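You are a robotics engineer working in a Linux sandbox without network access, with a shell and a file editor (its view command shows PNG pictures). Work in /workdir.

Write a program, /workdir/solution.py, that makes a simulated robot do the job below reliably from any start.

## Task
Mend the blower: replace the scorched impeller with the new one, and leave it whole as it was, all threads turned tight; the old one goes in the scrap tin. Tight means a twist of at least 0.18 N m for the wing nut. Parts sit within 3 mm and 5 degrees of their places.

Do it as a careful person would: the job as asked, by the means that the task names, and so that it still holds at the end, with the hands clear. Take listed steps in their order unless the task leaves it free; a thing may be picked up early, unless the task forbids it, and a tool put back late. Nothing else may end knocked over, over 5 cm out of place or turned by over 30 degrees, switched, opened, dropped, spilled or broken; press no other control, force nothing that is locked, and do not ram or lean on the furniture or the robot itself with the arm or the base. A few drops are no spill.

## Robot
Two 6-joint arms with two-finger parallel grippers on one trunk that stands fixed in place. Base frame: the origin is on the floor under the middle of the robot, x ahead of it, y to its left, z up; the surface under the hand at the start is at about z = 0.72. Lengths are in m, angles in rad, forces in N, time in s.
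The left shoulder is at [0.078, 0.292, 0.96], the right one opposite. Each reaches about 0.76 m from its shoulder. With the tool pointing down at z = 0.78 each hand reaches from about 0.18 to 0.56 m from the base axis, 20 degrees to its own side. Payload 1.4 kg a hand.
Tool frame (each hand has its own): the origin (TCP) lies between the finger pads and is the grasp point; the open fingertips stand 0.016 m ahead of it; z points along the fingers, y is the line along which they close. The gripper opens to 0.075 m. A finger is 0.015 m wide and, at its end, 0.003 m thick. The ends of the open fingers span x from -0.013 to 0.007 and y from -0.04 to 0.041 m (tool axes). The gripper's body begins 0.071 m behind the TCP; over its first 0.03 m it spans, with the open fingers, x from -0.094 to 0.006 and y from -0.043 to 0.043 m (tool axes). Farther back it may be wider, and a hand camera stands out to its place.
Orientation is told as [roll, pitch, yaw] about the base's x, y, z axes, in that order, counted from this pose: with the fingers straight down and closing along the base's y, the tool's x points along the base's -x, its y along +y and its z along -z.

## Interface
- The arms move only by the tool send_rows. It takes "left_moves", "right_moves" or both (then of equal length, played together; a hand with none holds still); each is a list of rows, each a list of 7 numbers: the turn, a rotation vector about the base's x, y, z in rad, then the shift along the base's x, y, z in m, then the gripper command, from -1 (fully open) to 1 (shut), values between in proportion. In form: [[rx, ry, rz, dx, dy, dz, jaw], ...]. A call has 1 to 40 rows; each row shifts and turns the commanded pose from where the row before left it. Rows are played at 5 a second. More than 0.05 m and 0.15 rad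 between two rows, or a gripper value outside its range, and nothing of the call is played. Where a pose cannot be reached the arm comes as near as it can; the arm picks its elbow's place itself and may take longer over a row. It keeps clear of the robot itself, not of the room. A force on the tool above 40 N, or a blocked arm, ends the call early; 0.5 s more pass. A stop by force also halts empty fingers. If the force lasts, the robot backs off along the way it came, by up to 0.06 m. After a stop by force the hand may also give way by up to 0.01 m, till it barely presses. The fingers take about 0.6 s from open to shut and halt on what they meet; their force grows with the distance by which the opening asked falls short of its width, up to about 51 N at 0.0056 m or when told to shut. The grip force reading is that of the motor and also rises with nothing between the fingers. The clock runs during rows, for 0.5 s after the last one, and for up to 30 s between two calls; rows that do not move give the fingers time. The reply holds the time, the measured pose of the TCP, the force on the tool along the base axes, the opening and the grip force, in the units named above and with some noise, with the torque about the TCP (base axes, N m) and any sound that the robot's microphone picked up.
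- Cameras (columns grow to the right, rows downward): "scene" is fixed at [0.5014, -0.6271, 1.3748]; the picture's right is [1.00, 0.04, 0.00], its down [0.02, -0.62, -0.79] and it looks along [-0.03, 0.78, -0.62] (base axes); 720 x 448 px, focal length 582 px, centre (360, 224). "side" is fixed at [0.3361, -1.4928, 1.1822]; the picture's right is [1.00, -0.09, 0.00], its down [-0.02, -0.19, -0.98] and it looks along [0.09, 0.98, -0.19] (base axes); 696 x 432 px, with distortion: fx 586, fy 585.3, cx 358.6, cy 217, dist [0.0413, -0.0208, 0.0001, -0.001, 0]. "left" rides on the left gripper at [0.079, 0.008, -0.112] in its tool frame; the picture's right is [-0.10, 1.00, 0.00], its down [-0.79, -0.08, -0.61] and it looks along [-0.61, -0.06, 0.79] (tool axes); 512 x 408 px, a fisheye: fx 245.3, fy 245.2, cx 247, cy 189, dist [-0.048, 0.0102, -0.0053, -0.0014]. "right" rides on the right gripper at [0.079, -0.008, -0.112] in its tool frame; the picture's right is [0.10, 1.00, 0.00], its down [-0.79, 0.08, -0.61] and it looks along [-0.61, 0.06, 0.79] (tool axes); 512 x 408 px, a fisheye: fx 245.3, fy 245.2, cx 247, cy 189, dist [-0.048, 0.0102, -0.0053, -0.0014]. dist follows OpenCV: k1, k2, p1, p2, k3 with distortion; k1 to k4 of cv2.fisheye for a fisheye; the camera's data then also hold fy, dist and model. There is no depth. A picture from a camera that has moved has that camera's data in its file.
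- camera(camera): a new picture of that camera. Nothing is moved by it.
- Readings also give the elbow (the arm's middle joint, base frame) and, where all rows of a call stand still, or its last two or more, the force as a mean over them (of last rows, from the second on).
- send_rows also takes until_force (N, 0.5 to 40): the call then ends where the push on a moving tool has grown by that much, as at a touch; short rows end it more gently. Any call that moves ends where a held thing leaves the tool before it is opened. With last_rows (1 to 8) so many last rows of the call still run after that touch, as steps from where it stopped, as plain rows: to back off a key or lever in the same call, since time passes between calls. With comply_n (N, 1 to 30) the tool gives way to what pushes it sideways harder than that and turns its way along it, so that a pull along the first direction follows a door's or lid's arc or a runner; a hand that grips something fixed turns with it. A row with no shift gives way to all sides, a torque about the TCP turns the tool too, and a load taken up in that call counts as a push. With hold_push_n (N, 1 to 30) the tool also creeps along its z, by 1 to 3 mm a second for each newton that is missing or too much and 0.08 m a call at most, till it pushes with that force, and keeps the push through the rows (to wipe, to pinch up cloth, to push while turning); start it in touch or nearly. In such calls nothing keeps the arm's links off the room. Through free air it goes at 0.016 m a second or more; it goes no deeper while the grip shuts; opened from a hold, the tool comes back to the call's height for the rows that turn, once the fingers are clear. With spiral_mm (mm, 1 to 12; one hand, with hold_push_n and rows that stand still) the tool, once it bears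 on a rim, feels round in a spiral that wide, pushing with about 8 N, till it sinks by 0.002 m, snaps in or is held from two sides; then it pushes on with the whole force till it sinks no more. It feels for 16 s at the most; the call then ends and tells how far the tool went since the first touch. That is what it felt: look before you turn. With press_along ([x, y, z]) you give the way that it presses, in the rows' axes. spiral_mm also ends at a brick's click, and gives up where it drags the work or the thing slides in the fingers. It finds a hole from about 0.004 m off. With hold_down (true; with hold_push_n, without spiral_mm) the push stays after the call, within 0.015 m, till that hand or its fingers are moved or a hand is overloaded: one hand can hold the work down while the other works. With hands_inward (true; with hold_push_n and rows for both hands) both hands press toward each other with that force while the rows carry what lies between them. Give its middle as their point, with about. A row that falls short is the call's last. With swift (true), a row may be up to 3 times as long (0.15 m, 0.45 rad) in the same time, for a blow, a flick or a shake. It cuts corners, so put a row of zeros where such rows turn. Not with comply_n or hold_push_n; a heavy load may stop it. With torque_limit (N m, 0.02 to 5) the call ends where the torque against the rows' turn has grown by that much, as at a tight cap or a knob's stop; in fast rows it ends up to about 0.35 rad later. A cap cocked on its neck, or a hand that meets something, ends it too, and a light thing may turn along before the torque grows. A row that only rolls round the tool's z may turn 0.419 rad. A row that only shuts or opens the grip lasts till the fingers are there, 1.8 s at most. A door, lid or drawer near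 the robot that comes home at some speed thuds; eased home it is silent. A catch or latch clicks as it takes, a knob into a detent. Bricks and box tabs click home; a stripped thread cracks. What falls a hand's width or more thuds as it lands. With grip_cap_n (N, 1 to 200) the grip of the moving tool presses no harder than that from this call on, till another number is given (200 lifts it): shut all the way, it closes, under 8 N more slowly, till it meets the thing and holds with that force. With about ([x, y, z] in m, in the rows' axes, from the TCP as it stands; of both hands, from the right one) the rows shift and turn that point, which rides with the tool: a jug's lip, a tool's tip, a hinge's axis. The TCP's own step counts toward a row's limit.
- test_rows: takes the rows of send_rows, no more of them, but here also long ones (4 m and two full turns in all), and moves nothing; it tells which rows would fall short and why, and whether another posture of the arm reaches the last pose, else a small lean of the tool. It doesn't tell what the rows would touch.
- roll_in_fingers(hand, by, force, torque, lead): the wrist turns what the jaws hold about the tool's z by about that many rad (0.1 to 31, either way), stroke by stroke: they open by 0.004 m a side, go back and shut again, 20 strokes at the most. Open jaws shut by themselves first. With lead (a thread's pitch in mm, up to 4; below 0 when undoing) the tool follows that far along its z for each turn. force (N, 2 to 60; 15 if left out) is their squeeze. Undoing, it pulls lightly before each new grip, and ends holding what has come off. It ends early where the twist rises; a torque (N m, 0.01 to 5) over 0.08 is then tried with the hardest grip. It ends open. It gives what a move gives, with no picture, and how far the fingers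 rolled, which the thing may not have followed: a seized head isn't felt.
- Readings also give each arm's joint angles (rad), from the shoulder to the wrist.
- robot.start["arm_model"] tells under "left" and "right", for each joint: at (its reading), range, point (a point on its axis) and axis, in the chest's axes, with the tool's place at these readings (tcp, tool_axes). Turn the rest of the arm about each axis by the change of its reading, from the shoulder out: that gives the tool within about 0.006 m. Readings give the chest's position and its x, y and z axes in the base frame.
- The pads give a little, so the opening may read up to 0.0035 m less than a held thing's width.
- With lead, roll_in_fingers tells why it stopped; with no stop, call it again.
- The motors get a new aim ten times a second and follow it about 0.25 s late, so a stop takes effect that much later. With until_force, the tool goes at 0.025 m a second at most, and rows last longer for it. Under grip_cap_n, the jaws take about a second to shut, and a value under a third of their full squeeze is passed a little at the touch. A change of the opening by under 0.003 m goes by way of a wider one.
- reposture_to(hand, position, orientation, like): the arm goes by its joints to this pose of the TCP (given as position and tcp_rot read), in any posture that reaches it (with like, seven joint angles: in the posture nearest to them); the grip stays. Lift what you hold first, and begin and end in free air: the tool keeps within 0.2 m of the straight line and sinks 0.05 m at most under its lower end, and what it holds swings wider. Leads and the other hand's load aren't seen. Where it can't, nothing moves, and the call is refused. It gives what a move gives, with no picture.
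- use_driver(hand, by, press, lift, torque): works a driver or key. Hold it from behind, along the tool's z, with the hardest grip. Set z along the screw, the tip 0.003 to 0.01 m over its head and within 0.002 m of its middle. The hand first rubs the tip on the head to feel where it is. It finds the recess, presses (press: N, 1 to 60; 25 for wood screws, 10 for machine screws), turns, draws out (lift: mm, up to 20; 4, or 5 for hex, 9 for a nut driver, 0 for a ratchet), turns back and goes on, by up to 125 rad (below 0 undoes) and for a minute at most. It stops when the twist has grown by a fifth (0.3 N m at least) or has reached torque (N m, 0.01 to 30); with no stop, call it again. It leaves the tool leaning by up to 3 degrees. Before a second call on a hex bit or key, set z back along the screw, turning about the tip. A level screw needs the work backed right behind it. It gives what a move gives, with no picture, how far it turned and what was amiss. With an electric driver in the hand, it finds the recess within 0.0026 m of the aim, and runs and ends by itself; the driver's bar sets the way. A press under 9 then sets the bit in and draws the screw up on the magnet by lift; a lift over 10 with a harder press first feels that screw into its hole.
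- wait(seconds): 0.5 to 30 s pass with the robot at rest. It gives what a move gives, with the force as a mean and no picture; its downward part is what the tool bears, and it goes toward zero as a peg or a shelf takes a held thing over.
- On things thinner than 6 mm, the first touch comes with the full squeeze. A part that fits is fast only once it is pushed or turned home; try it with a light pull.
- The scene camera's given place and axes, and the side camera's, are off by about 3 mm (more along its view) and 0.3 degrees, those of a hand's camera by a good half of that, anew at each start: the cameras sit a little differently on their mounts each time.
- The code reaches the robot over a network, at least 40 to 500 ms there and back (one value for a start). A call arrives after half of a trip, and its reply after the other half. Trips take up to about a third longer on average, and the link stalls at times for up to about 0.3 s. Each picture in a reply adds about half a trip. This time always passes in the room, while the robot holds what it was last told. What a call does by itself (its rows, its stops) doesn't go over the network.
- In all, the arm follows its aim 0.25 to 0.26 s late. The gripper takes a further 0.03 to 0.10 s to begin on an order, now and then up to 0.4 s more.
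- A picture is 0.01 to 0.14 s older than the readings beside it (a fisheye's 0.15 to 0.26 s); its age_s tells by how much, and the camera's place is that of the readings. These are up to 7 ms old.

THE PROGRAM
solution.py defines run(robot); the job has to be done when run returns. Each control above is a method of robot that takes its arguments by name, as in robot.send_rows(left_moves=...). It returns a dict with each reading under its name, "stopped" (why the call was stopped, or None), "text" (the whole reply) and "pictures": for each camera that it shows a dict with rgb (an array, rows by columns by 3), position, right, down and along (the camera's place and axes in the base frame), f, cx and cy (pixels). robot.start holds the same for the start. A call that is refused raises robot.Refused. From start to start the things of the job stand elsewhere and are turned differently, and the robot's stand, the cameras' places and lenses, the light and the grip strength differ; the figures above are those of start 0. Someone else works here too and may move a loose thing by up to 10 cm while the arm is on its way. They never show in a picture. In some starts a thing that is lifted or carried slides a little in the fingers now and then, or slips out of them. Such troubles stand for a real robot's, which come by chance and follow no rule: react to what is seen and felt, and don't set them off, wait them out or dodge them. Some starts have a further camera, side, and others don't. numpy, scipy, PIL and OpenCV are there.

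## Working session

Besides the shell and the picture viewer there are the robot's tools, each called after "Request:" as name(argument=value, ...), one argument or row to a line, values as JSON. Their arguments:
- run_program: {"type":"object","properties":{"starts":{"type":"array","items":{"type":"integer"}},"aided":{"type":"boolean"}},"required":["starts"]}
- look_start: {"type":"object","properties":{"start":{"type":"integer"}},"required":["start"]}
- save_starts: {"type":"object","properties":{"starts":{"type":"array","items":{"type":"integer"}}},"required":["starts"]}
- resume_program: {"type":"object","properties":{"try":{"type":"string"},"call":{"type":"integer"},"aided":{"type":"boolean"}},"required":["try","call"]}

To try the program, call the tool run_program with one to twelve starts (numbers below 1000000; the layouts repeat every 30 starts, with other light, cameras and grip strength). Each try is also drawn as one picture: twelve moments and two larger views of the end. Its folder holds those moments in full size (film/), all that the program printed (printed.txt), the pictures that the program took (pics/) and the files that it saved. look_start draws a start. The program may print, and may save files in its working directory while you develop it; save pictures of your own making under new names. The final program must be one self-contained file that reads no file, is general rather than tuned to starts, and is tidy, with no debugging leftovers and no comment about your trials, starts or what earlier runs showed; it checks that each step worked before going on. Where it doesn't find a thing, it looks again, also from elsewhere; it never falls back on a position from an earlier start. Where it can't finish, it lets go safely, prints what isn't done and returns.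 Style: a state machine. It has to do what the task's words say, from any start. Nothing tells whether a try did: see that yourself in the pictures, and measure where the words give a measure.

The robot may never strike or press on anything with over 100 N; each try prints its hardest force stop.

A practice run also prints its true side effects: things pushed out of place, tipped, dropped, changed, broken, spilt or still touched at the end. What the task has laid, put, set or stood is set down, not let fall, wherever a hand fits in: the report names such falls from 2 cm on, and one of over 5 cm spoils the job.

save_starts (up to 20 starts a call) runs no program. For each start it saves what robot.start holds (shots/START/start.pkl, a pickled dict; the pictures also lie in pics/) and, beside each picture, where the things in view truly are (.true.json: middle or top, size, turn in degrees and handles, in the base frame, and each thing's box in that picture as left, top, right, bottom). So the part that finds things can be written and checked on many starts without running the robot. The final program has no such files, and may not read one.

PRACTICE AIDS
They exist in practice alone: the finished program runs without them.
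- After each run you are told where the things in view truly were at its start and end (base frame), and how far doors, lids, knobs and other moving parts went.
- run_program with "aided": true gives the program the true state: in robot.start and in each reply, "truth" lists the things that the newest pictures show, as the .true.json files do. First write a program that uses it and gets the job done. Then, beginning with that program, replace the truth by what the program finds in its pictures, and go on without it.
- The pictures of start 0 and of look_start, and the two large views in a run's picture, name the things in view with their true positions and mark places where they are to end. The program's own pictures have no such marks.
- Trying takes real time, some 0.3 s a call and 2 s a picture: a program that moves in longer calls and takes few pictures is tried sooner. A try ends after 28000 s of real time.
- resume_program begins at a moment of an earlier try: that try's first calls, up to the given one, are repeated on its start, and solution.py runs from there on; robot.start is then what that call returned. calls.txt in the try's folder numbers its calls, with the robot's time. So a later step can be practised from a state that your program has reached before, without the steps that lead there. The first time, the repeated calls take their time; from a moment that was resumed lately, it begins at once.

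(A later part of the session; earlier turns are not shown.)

View /tmp/m.png

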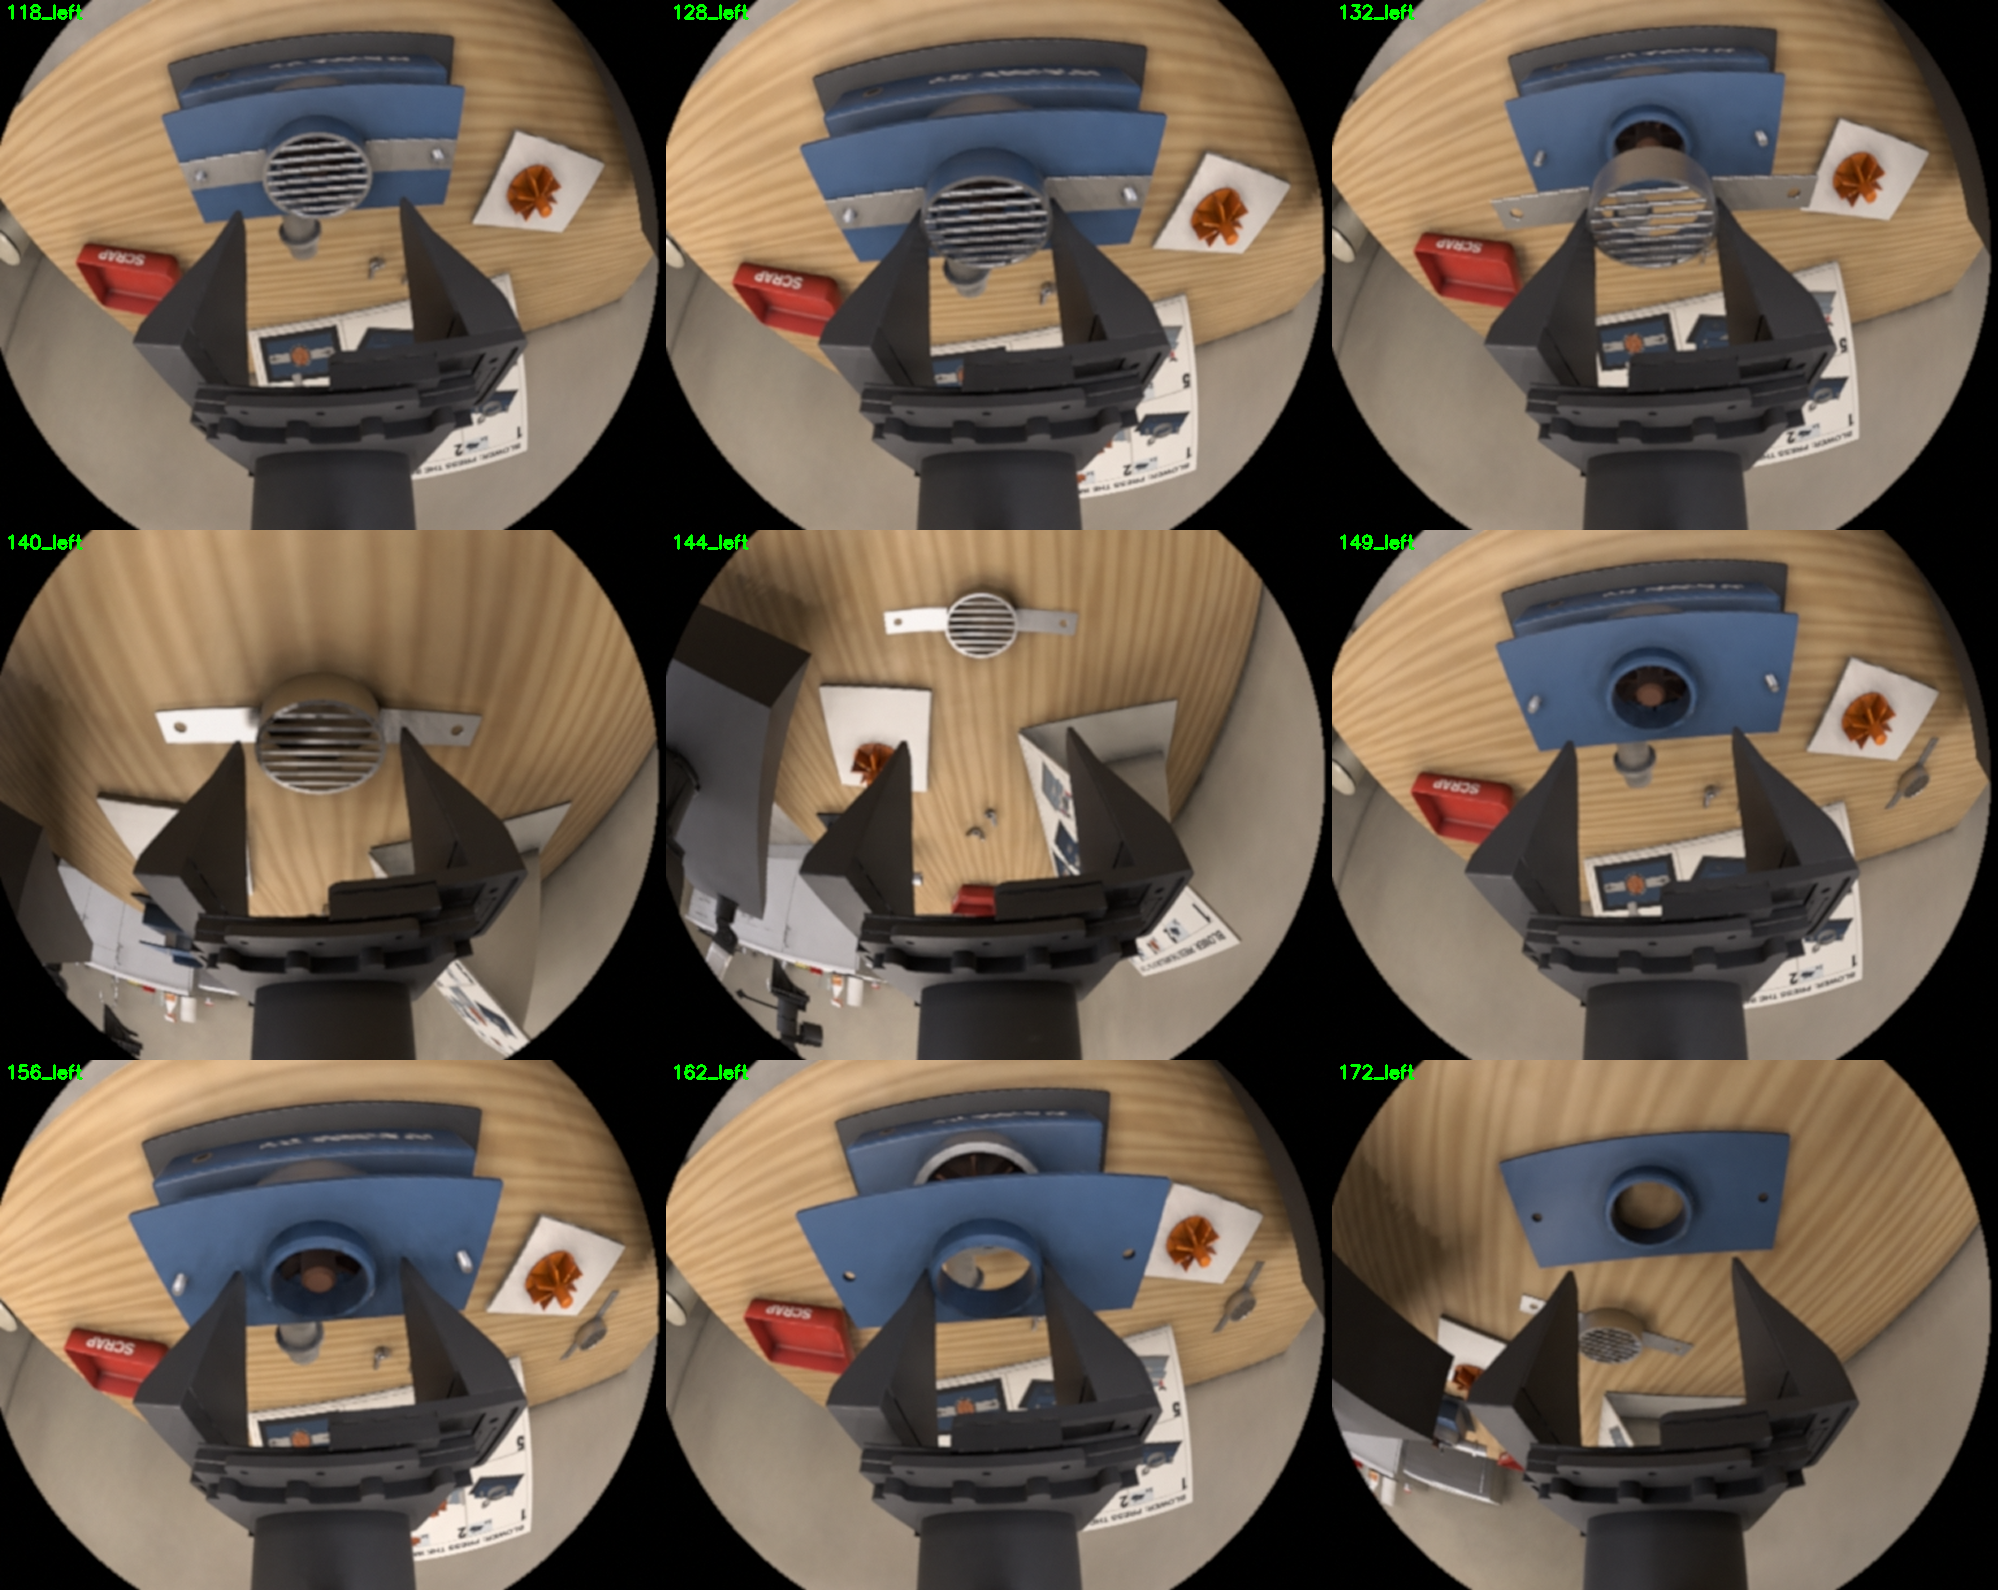

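View /tmp/n.png

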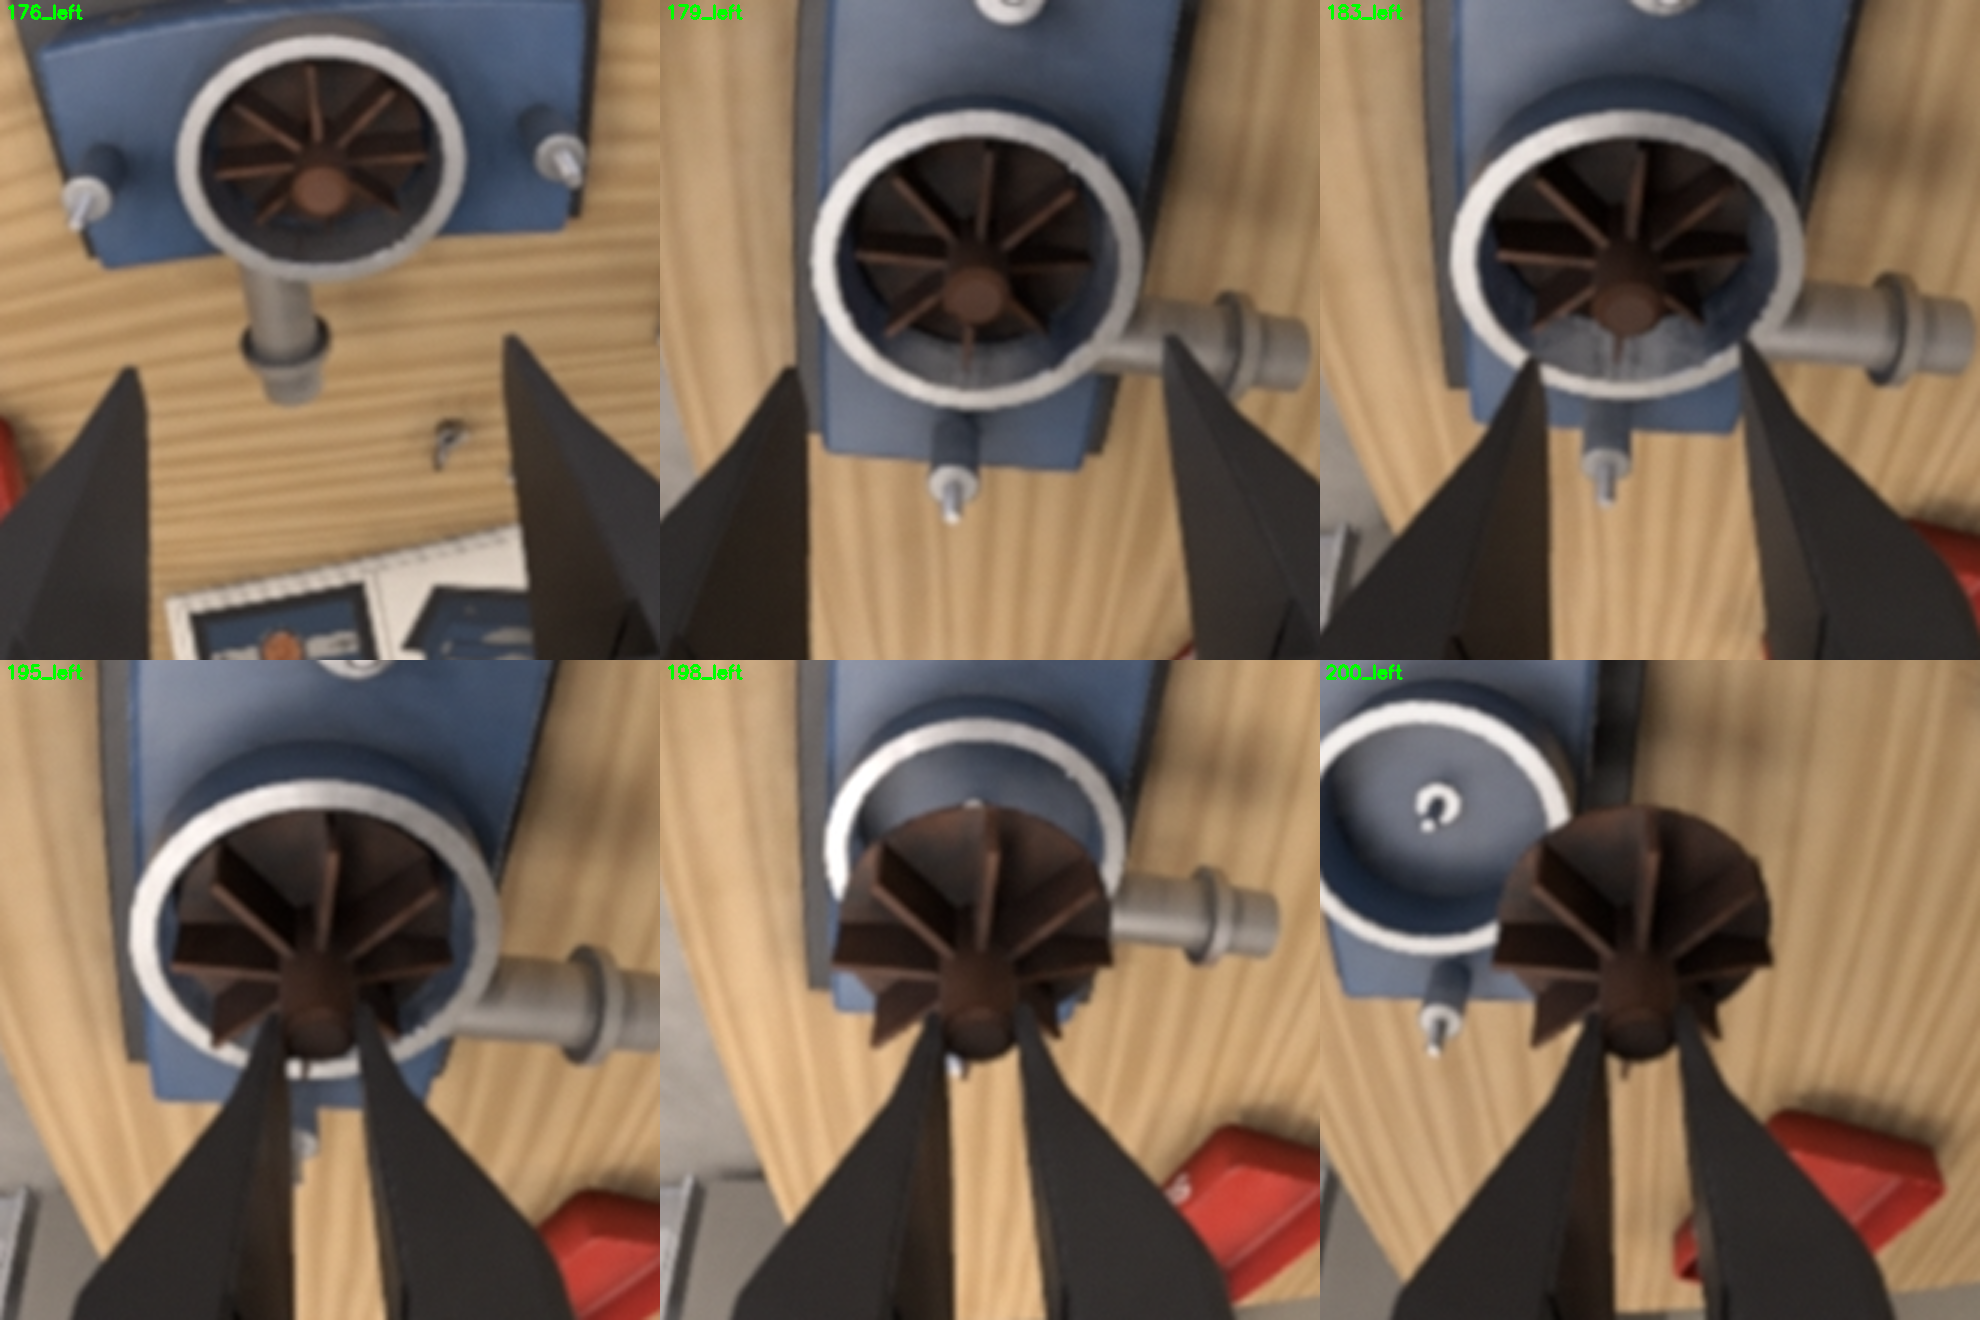

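```bash
cd /workdir; ls; ls src dev runs
```

```text
dev
pics
runs
shots
solution.py
src
start0
dev:
__pycache__
an1.py
an2.py
arm.py
common.py
drift.py
drift2.py
fing.py
fr1.py
fr2.py
geo1.py
geo2.py
geo3.py
geo4.py
h.py
kin.py
kp.py
lib.py
mont.py
sh1.py
top.py
vis.py
z.py

runs:
003_start0
004_start0
005_start0
005_start6
006_start3
006_start6
007_start0
008_start0
009_start0
009_start8
010_start8
011_start8
012_start1
012_start8

src:
a_geom.py
b_vision.py
c_arm.py
```

```bash
cd /workdir; cat src/a_geom.py src/b_vision.py
```

```text
import cv2
import numpy as np

cv2.setNumThreads(1)
UP = np.array([0.0, 0.0, 1.0])
TOOL_DOWN = np.diag([-1.0, 1.0, -1.0])


# ---------------------------------------------------------------- rigid motions

def rot(vector):
    return cv2.Rodrigues(np.array(vector, float))[0]


def rotvec(R):
    sine = np.array([R[2, 1] - R[1, 2], R[0, 2] - R[2, 0], R[1, 0] - R[0, 1]]) / 2
    if np.trace(R) > 2.9999:
        return sine
    return cv2.Rodrigues(np.ascontiguousarray(R))[0].ravel()


def orthonormal(R):
    u, _, vt = np.linalg.svd(R)
    return u @ vt


def frame(R, position):
    T = np.eye(4)
    T[:3, :3], T[:3, 3] = R, position
    return T


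def shift(x, y, z):
    return frame(np.eye(3), [x, y, z])


def flat(x, y, z, yaw):
    return frame(rot(UP * yaw), [x, y, z])


def inv(T):
    return frame(T[:3, :3].T, -T[:3, :3].T @ T[:3, 3])


def carry(T, points):
    return np.asarray(points, float) @ T[:3, :3].T + T[:3, 3]


def exp6(x):
    return frame(rot(x[:3]), x[3:])


def log6(T):
    return np.r_[rotvec(T[:3, :3]), T[:3, 3]]


def heading(T):
    return np.arctan2(T[1, 0], T[0, 0])


def slant(T):
    return np.arccos(np.clip(T[2, 2], -1, 1))


def wrap(angle, period=2 * np.pi):
    return (angle + period / 2) % period - period / 2


def norm(v):
    return float(np.linalg.norm(v))


def cross(a, b):
    return a[..., [1, 2, 0]] * b[..., [2, 0, 1]] - a[..., [2, 0, 1]] * b[..., [1, 2, 0]]


def tool_axes(yaw, lean=0.0):
    """Fingers down, turned by yaw; a positive lean lowers the camera's side."""
    return rot(UP * yaw) @ rot([0, -lean, 0]) @ TOOL_DOWN


# ---------------------------------------------------------------- cameras

class Picture:
    """A picture with its lens; `mask` marks the pixels that the fingers leave free."""

    def __init__(self, data):
        axes = np.array([data['right'], data['down'], data['along']], float).T
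        self.pose = frame(orthonormal(axes), data['position'])
        self.focal = np.array([data['f'], data.get('fy', data['f'])])
        self.centre = np.array([data['cx'], data['cy']]) - 0.5
        self.k = np.array(data.get('dist', np.zeros(5)), float)
        self.fisheye = data.get('model') == 'fisheye'
        self.rgb = np.asarray(data['rgb'], np.float32)[..., :3]
        self.mask = np.ones(self.rgb.shape[:2], np.float32)

    def pixels(self, points):
        """Where points, given in the camera's axes, show."""
        k = self.k
        if self.fisheye:
            r = np.hypot(points[..., 0], points[..., 1]) + 1e-12
            t = np.arctan2(r, points[..., 2])
            s = t * t
            scale = t * (1 + s * (k[0] + s * (k[1] + s * (k[2] + s * k[3])))) / r
            return points[..., :2] * scale[..., None] * self.focal + self.centre
        x = points[..., :2] / np.maximum(points[..., 2:], 1e-3)
        s = np.minimum((x * x).sum(-1, keepdims=True), 1.0)
        return x * (1 + s * (k[0] + s * (k[1] + s * k[4]))) * self.focal + self.centre

    def rays(self, pixels):
        """Unit rays through pixels, in the camera's axes."""
        x, k = (np.asarray(pixels, float) - self.centre) / self.focal, self.k
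        if self.fisheye:
            t = bent = np.linalg.norm(x, axis=-1, keepdims=True) + 1e-12
            for _ in range(6):
                s = t * t
                t = bent / (1 + s * (k[0] + s * (k[1] + s * (k[2] + s * k[3]))))
            return np.concatenate([x / bent * np.sin(t), np.cos(t)], -1)
        y = x
        for _ in range(6):
            s = (y * y).sum(-1, keepdims=True)
            y = x / (1 + s * (k[0] + s * (k[1] + s * k[4])))
        ray = np.concatenate([y, np.ones_like(y[..., :1])], -1)
        return ray / np.linalg.norm(ray, axis=-1, keepdims=True)

    def project(self, points):
        return self.pixels(carry(inv(self.pose), points))

    def on_level(self, pixels, height):
        """Where the rays through pixels meet the level plane at that height."""
        ray = self.rays(pixels) @ self.pose[:3, :3].T
        return self.pose[:3, 3] + ray * (height - self.pose[2, 3]) / np.minimum(ray[..., 2:], -1e-3)

    def hide_gripper(self, mount, width):
        hidden = np.zeros(self.mask.shape, np.uint8)
        to_camera = inv(mount)
        for side in (-1, 1):
            finger = FINGER * [1, side, 1] + [0, side * width / 2, 0]
            for piece in (finger[:5], finger[3:]):
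                points = ((piece[:, None] + piece[None]) / 2).reshape(-1, 3)
                outline = np.round(self.pixels(carry(to_camera, points))).astype(np.int32)
                cv2.fillConvexPoly(hidden, cv2.convexHull(outline), 1)
        rail = self.pixels(carry(to_camera, [[0.006, y, -0.063] for y in np.linspace(-0.08, 0.08, 17)]))
        body = np.vstack([rail, [[rail[-1, 0], 999], [rail[0, 0], 999]]])
        cv2.fillPoly(hidden, [np.round(body).astype(np.int32)], 1)
        hidden = cv2.dilate(hidden, disc(3))
        v, u = np.indices(hidden.shape)
        hidden[np.hypot(u - self.centre[0], v - self.centre[1]) > 245] = 1
        hidden[:3] = hidden[-3:] = hidden[:, :3] = hidden[:, -3:] = 1
        self.mask = (hidden == 0).astype(np.float32)


FINGER = np.array([[6, 0, 17], [6, 3, 17], [-3, 0, 17], [-14, 0, 2], [6, 7, -8],
                   [6, 27, -55], [6, 28, -72], [-53, 0, -50], [6, 0, -72]]) / 1000


def disc(radius):
    return cv2.getStructuringElement(cv2.MORPH_ELLIPSE, (2 * radius + 1,) * 2)


def sample(image, pixels):
    """Image values at pixels (any shape, last axis column and row); zero outside."""
    at = np.asarray(pixels, np.float32)
    grid = at.reshape(len(at), -1, 2)
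    values = cv2.remap(image, grid[..., 0], grid[..., 1], cv2.INTER_LINEAR)
    return values.reshape(at.shape[:-1] + image.shape[2:])


# ---------------------------------------------------------------- shapes and their edges

class Box:
    """An upright box; `look` names the feature that rises outward across its outline."""

    def __init__(self, x, y, low, high, half_x, half_y, look=None):
        self.middle = np.array([x, y, (low + high) / 2])
        self.half = np.array([half_x, half_y, (high - low) / 2])
        self.look = look

    def outline(self, eye):
        """Points on the silhouette, with its direction and the way out of the shape."""
        eye, axes, pieces = eye - self.middle, np.eye(3), []
        for a, b, c in ((0, 1, 2), (1, 2, 0), (2, 0, 1)):
            count = int(round(self.half[a] / 0.002))
            along = ((np.arange(count) + 0.5) / max(count, 1) * 2 - 1)[:, None] * self.half[a] * axes[a]
            for sb, sc in ((-1, -1), (-1, 1), (1, -1), (1, 1)):
                if count > 2 and (sb * eye[b] > self.half[b]) != (sc * eye[c] > self.half[c]):
                    out = axes[b] * sb + axes[c] * sc
                    pieces.append(np.broadcast_arrays(self.middle + out * self.half + along, axes[a], out))
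        return [np.vstack(part) for part in zip(*pieces)]

    def hides(self, eye, points, grow=0.0015):
        ray = np.where(abs(points - eye) < 1e-9, 1e-9, points - eye)
        a = (self.middle - self.half - grow - eye) / ray
        b = (self.middle + self.half + grow - eye) / ray
        enter, leave = np.minimum(a, b).max(1), np.maximum(a, b).min(1)
        return (enter < leave) & (enter < 1) & (leave > 0)


class Drum:
    """An upright cylinder, used like Box."""

    def __init__(self, x, y, low, high, radius, look=None):
        self.foot = np.array([x, y, 0.0])
        self.low, self.high, self.radius, self.look = low, high, radius, look

    def outline(self, eye):
        eye = eye - self.foot
        angles = np.linspace(0, 2 * np.pi, max(16, int(self.radius / 0.0005)), endpoint=False)
        out = np.c_[np.cos(angles), np.sin(angles), 0 * angles]
        near = (out @ eye > self.radius)[:, None]
        pieces = [[self.foot + out * self.radius + np.where(near, self.low, self.high) * UP,
                   cross(UP, out), out + np.where(near, -1, 1) * UP]]
        distance = norm(eye[:2])
        heights = np.arange(self.low + 0.0015, self.high, 0.003)[:, None]
        for side in (-1, 1) if distance > self.radius else ():
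            angle = np.arctan2(eye[1], eye[0]) + side * np.arccos(self.radius / distance)
            out = np.array([np.cos(angle), np.sin(angle), 0])
            pieces.append(np.broadcast_arrays(self.foot + out * self.radius + heights * UP, UP, out))
        return [np.vstack(part) for part in zip(*pieces)]

    def hides(self, eye, points, grow=0.0015):
        ray, eye = points - eye, eye - self.foot
        a = (ray[:, :2] ** 2).sum(1) + 1e-12
        b = ray[:, :2] @ eye[:2]
        square = b * b - a * (eye[:2] @ eye[:2] - (self.radius + grow) ** 2)
        root = np.sqrt(np.maximum(square, 0))
        rise = np.where(abs(ray[:, 2]) < 1e-9, 1e-9, ray[:, 2])
        low, high = (self.low - eye[2]) / rise, (self.high + grow - eye[2]) / rise
        enter = np.maximum((-b - root) / a, np.minimum(low, high))
        leave = np.minimum((-b + root) / a, np.maximum(low, high))
        return (square > 0) & (enter < leave) & (enter < 1) & (leave > 0)


def feature(rgb, look):
    red, green, blue = rgb[..., 0], rgb[..., 1], rgb[..., 2]
    return {'dark': lambda: rgb.mean(2), 'blue': lambda: red - blue}[look]()


class EdgeFit:
    """Fits the pose of a set of shapes, in the camera's axes, to their outlines in a picture."""

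    def __init__(self, picture, shapes):
        self.picture, self.shapes = picture, shapes
        self.images = {s.look: feature(picture.rgb, s.look) for s in shapes if s.look}

    def edges(self, T):
        eye, pieces = inv(T)[:3, 3], []
        for shape in self.shapes:
            if not shape.look:
                continue
            points, along, out = shape.outline(eye)
            free = np.ones(len(points), bool)
            for other in self.shapes:
                if other is not shape and shape.look == other.look == 'blue':
                    free &= ~other.hides(eye, points + (points - eye) * 2, 0.003)
                elif other is not shape:
                    free &= ~other.hides(eye, points + (eye - points) * 0.02)
            pieces.append([points[free], along[free], out[free], np.full(free.sum(), shape.look)])
        points, along, out, looks = [np.concatenate(part) for part in zip(*pieces)]
        at, ahead, beside = [self.picture.pixels(carry(T, points + d * 1e-4)) for d in (0, along, out)]
        normal = (ahead - at)[:, ::-1] * [1, -1]
        normal /= np.linalg.norm(normal, axis=1, keepdims=True) + 1e-12
        return points, at, normal * np.sign((normal * (beside - at)).sum(1, keepdims=True)), looks

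    def slopes(self, T, points):
        at = self.picture.pixels(carry(T, points))
        moved = [self.picture.pixels(carry(T @ exp6(d), points)) for d in np.eye(6) * 1e-5]
        return at, (np.stack(moved, -1) - at[..., None]) / 1e-5

    def search(self, image, at, normal, reach):
        """Offset and strength of the steepest rise along each normal."""
        steps = np.arange(-reach - 1.5, reach + 1.51, 0.5)
        line = at[:, None] + steps[None, :, None] * normal[:, None]
        side = (normal[:, ::-1] * [-1, 1])[:, None]
        values = sum(sample(image, line + k * side) for k in (-1, 0, 1)) / 3
        rise = values[:, 4:] - values[:, :-4]
        best, rows = np.clip(rise.argmax(1), 1, rise.shape[1] - 2), np.arange(len(at))
        a, b, c = rise[rows, best - 1], rise[rows, best], rise[rows, best + 1]
        offset = steps[best + 2] + 0.25 * np.clip((a - c) / np.minimum(a - 2 * b + c, -1e-6), -2, 2)
        free = sample(self.picture.mask, at + offset[:, None] * normal) > 0.99
        return offset, b * (free & (b >= a) & (b >= c))

    def refine(self, T, expected, weight, reaches=(5, 3, 2, 2)):
        """Returns the pose, its information matrix, and how many edge points fit of those in view."""
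        for reach in reaches:
            points, at, normal, looks = self.edges(T)
            seen = sample(self.picture.mask, at) > 0.99 if len(at) else np.zeros(0, bool)
            if seen.sum() < 6:
                return T, np.zeros((6, 6)), 0, 1
            points, at, normal, looks = points[seen], at[seen], normal[seen], looks[seen]
            offset, strength = np.zeros((2, len(at)))
            for look in set(looks):
                own = looks == look
                offset[own], strength[own] = self.search(self.images[look], at[own], normal[own], reach)
            found, trust = at + offset[:, None] * normal, np.clip((strength - 6) / 20, 0, 1)
            for cut in (1.5 * reach, reach, 0.6 * reach):
                at, slope = self.slopes(T, points)
                miss, A = ((found - at) * normal).sum(1), np.einsum('ni,nij->nj', normal, slope)
                w = trust * np.clip(1 - (miss / cut) ** 2, 0, 1) ** 2
                information = A.T @ (A * w[:, None])
                pull = A.T @ (w * miss) - weight @ log6(inv(expected) @ T)
                T = T @ exp6(np.linalg.solve(information + weight, pull))
        return T, information, (trust * (abs(miss) < 0.8)).sum(), len(at)

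    def guesses(self, T, weight, reach):
        """Rough poses, from sliding, turning and zooming the outline over the picture."""
        points, at, normal, looks = self.edges(T)
        rows, columns = self.picture.mask.shape
        inside = np.flatnonzero((abs(at - [columns / 2, rows / 2]) < [columns / 2, rows / 2]).all(1))
        if len(inside) < 6:
            return []
        some = inside[::max(1, len(inside) // 120)]
        points, at, normal, looks = points[some], at[some], normal[some].astype(np.float32), looks[some]
        fields, pad = {}, reach + 60
        for look in set(looks):
            image = cv2.GaussianBlur(self.images[look], (0, 0), 1.5)
            slope = np.dstack([cv2.Sobel(image, -1, 1, 0), cv2.Sobel(image, -1, 0, 1)]) / 8
            slope *= self.picture.mask[..., None] / (np.linalg.norm(slope, axis=2, keepdims=True) + 4)
            fields[look] = np.pad(slope, ((pad, pad), (pad, pad), (0, 0)))
        middle, found = at.mean(0), []
        for turn in np.linspace(-0.075, 0.075, 7):
            for zoom in np.linspace(0.94, 1.06, 5):
                moved = (at - middle) @ (zoom * rot(UP * turn)[:2, :2]).T + middle
                votes = sum(np.maximum(fields[look][v - reach:v + reach + 1:2, u - reach:u + reach + 1:2] @ n, 0) ** 3
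                            for (u, v), n, look in zip(np.round(moved).astype(int) + pad, normal, looks))
                row, column = np.unravel_index(votes.argmax(), votes.shape)
                found.append((votes.max(), moved + [2 * column - reach, 2 * row - reach]))
        poses = []
        for _, moved in sorted(found, key=lambda f: -f[0])[:3]:
            X = T
            for _ in range(4):
                at, slope = self.slopes(X, points)
                A = slope.reshape(-1, 6)
                pull = A.T @ (moved - at).ravel() / len(at) - weight @ log6(inv(T) @ X)
                X = X @ exp6(np.linalg.solve(A.T @ A / len(at) + weight, pull))
            poses.append(X)
        return poses

    def fit(self, expected, spread, reach=30):
        """The best fit about an expected pose whose covariance is `spread`."""
        weight = np.linalg.inv(spread)
        best = self.refine(expected, expected, weight)
        if reach and best[2] < 0.75 * best[3]:
            tries = [self.refine(T, expected, weight) for T in self.guesses(expected, weight, reach)]
            best = max([best] + tries, key=lambda result: result[2])
        return best
```

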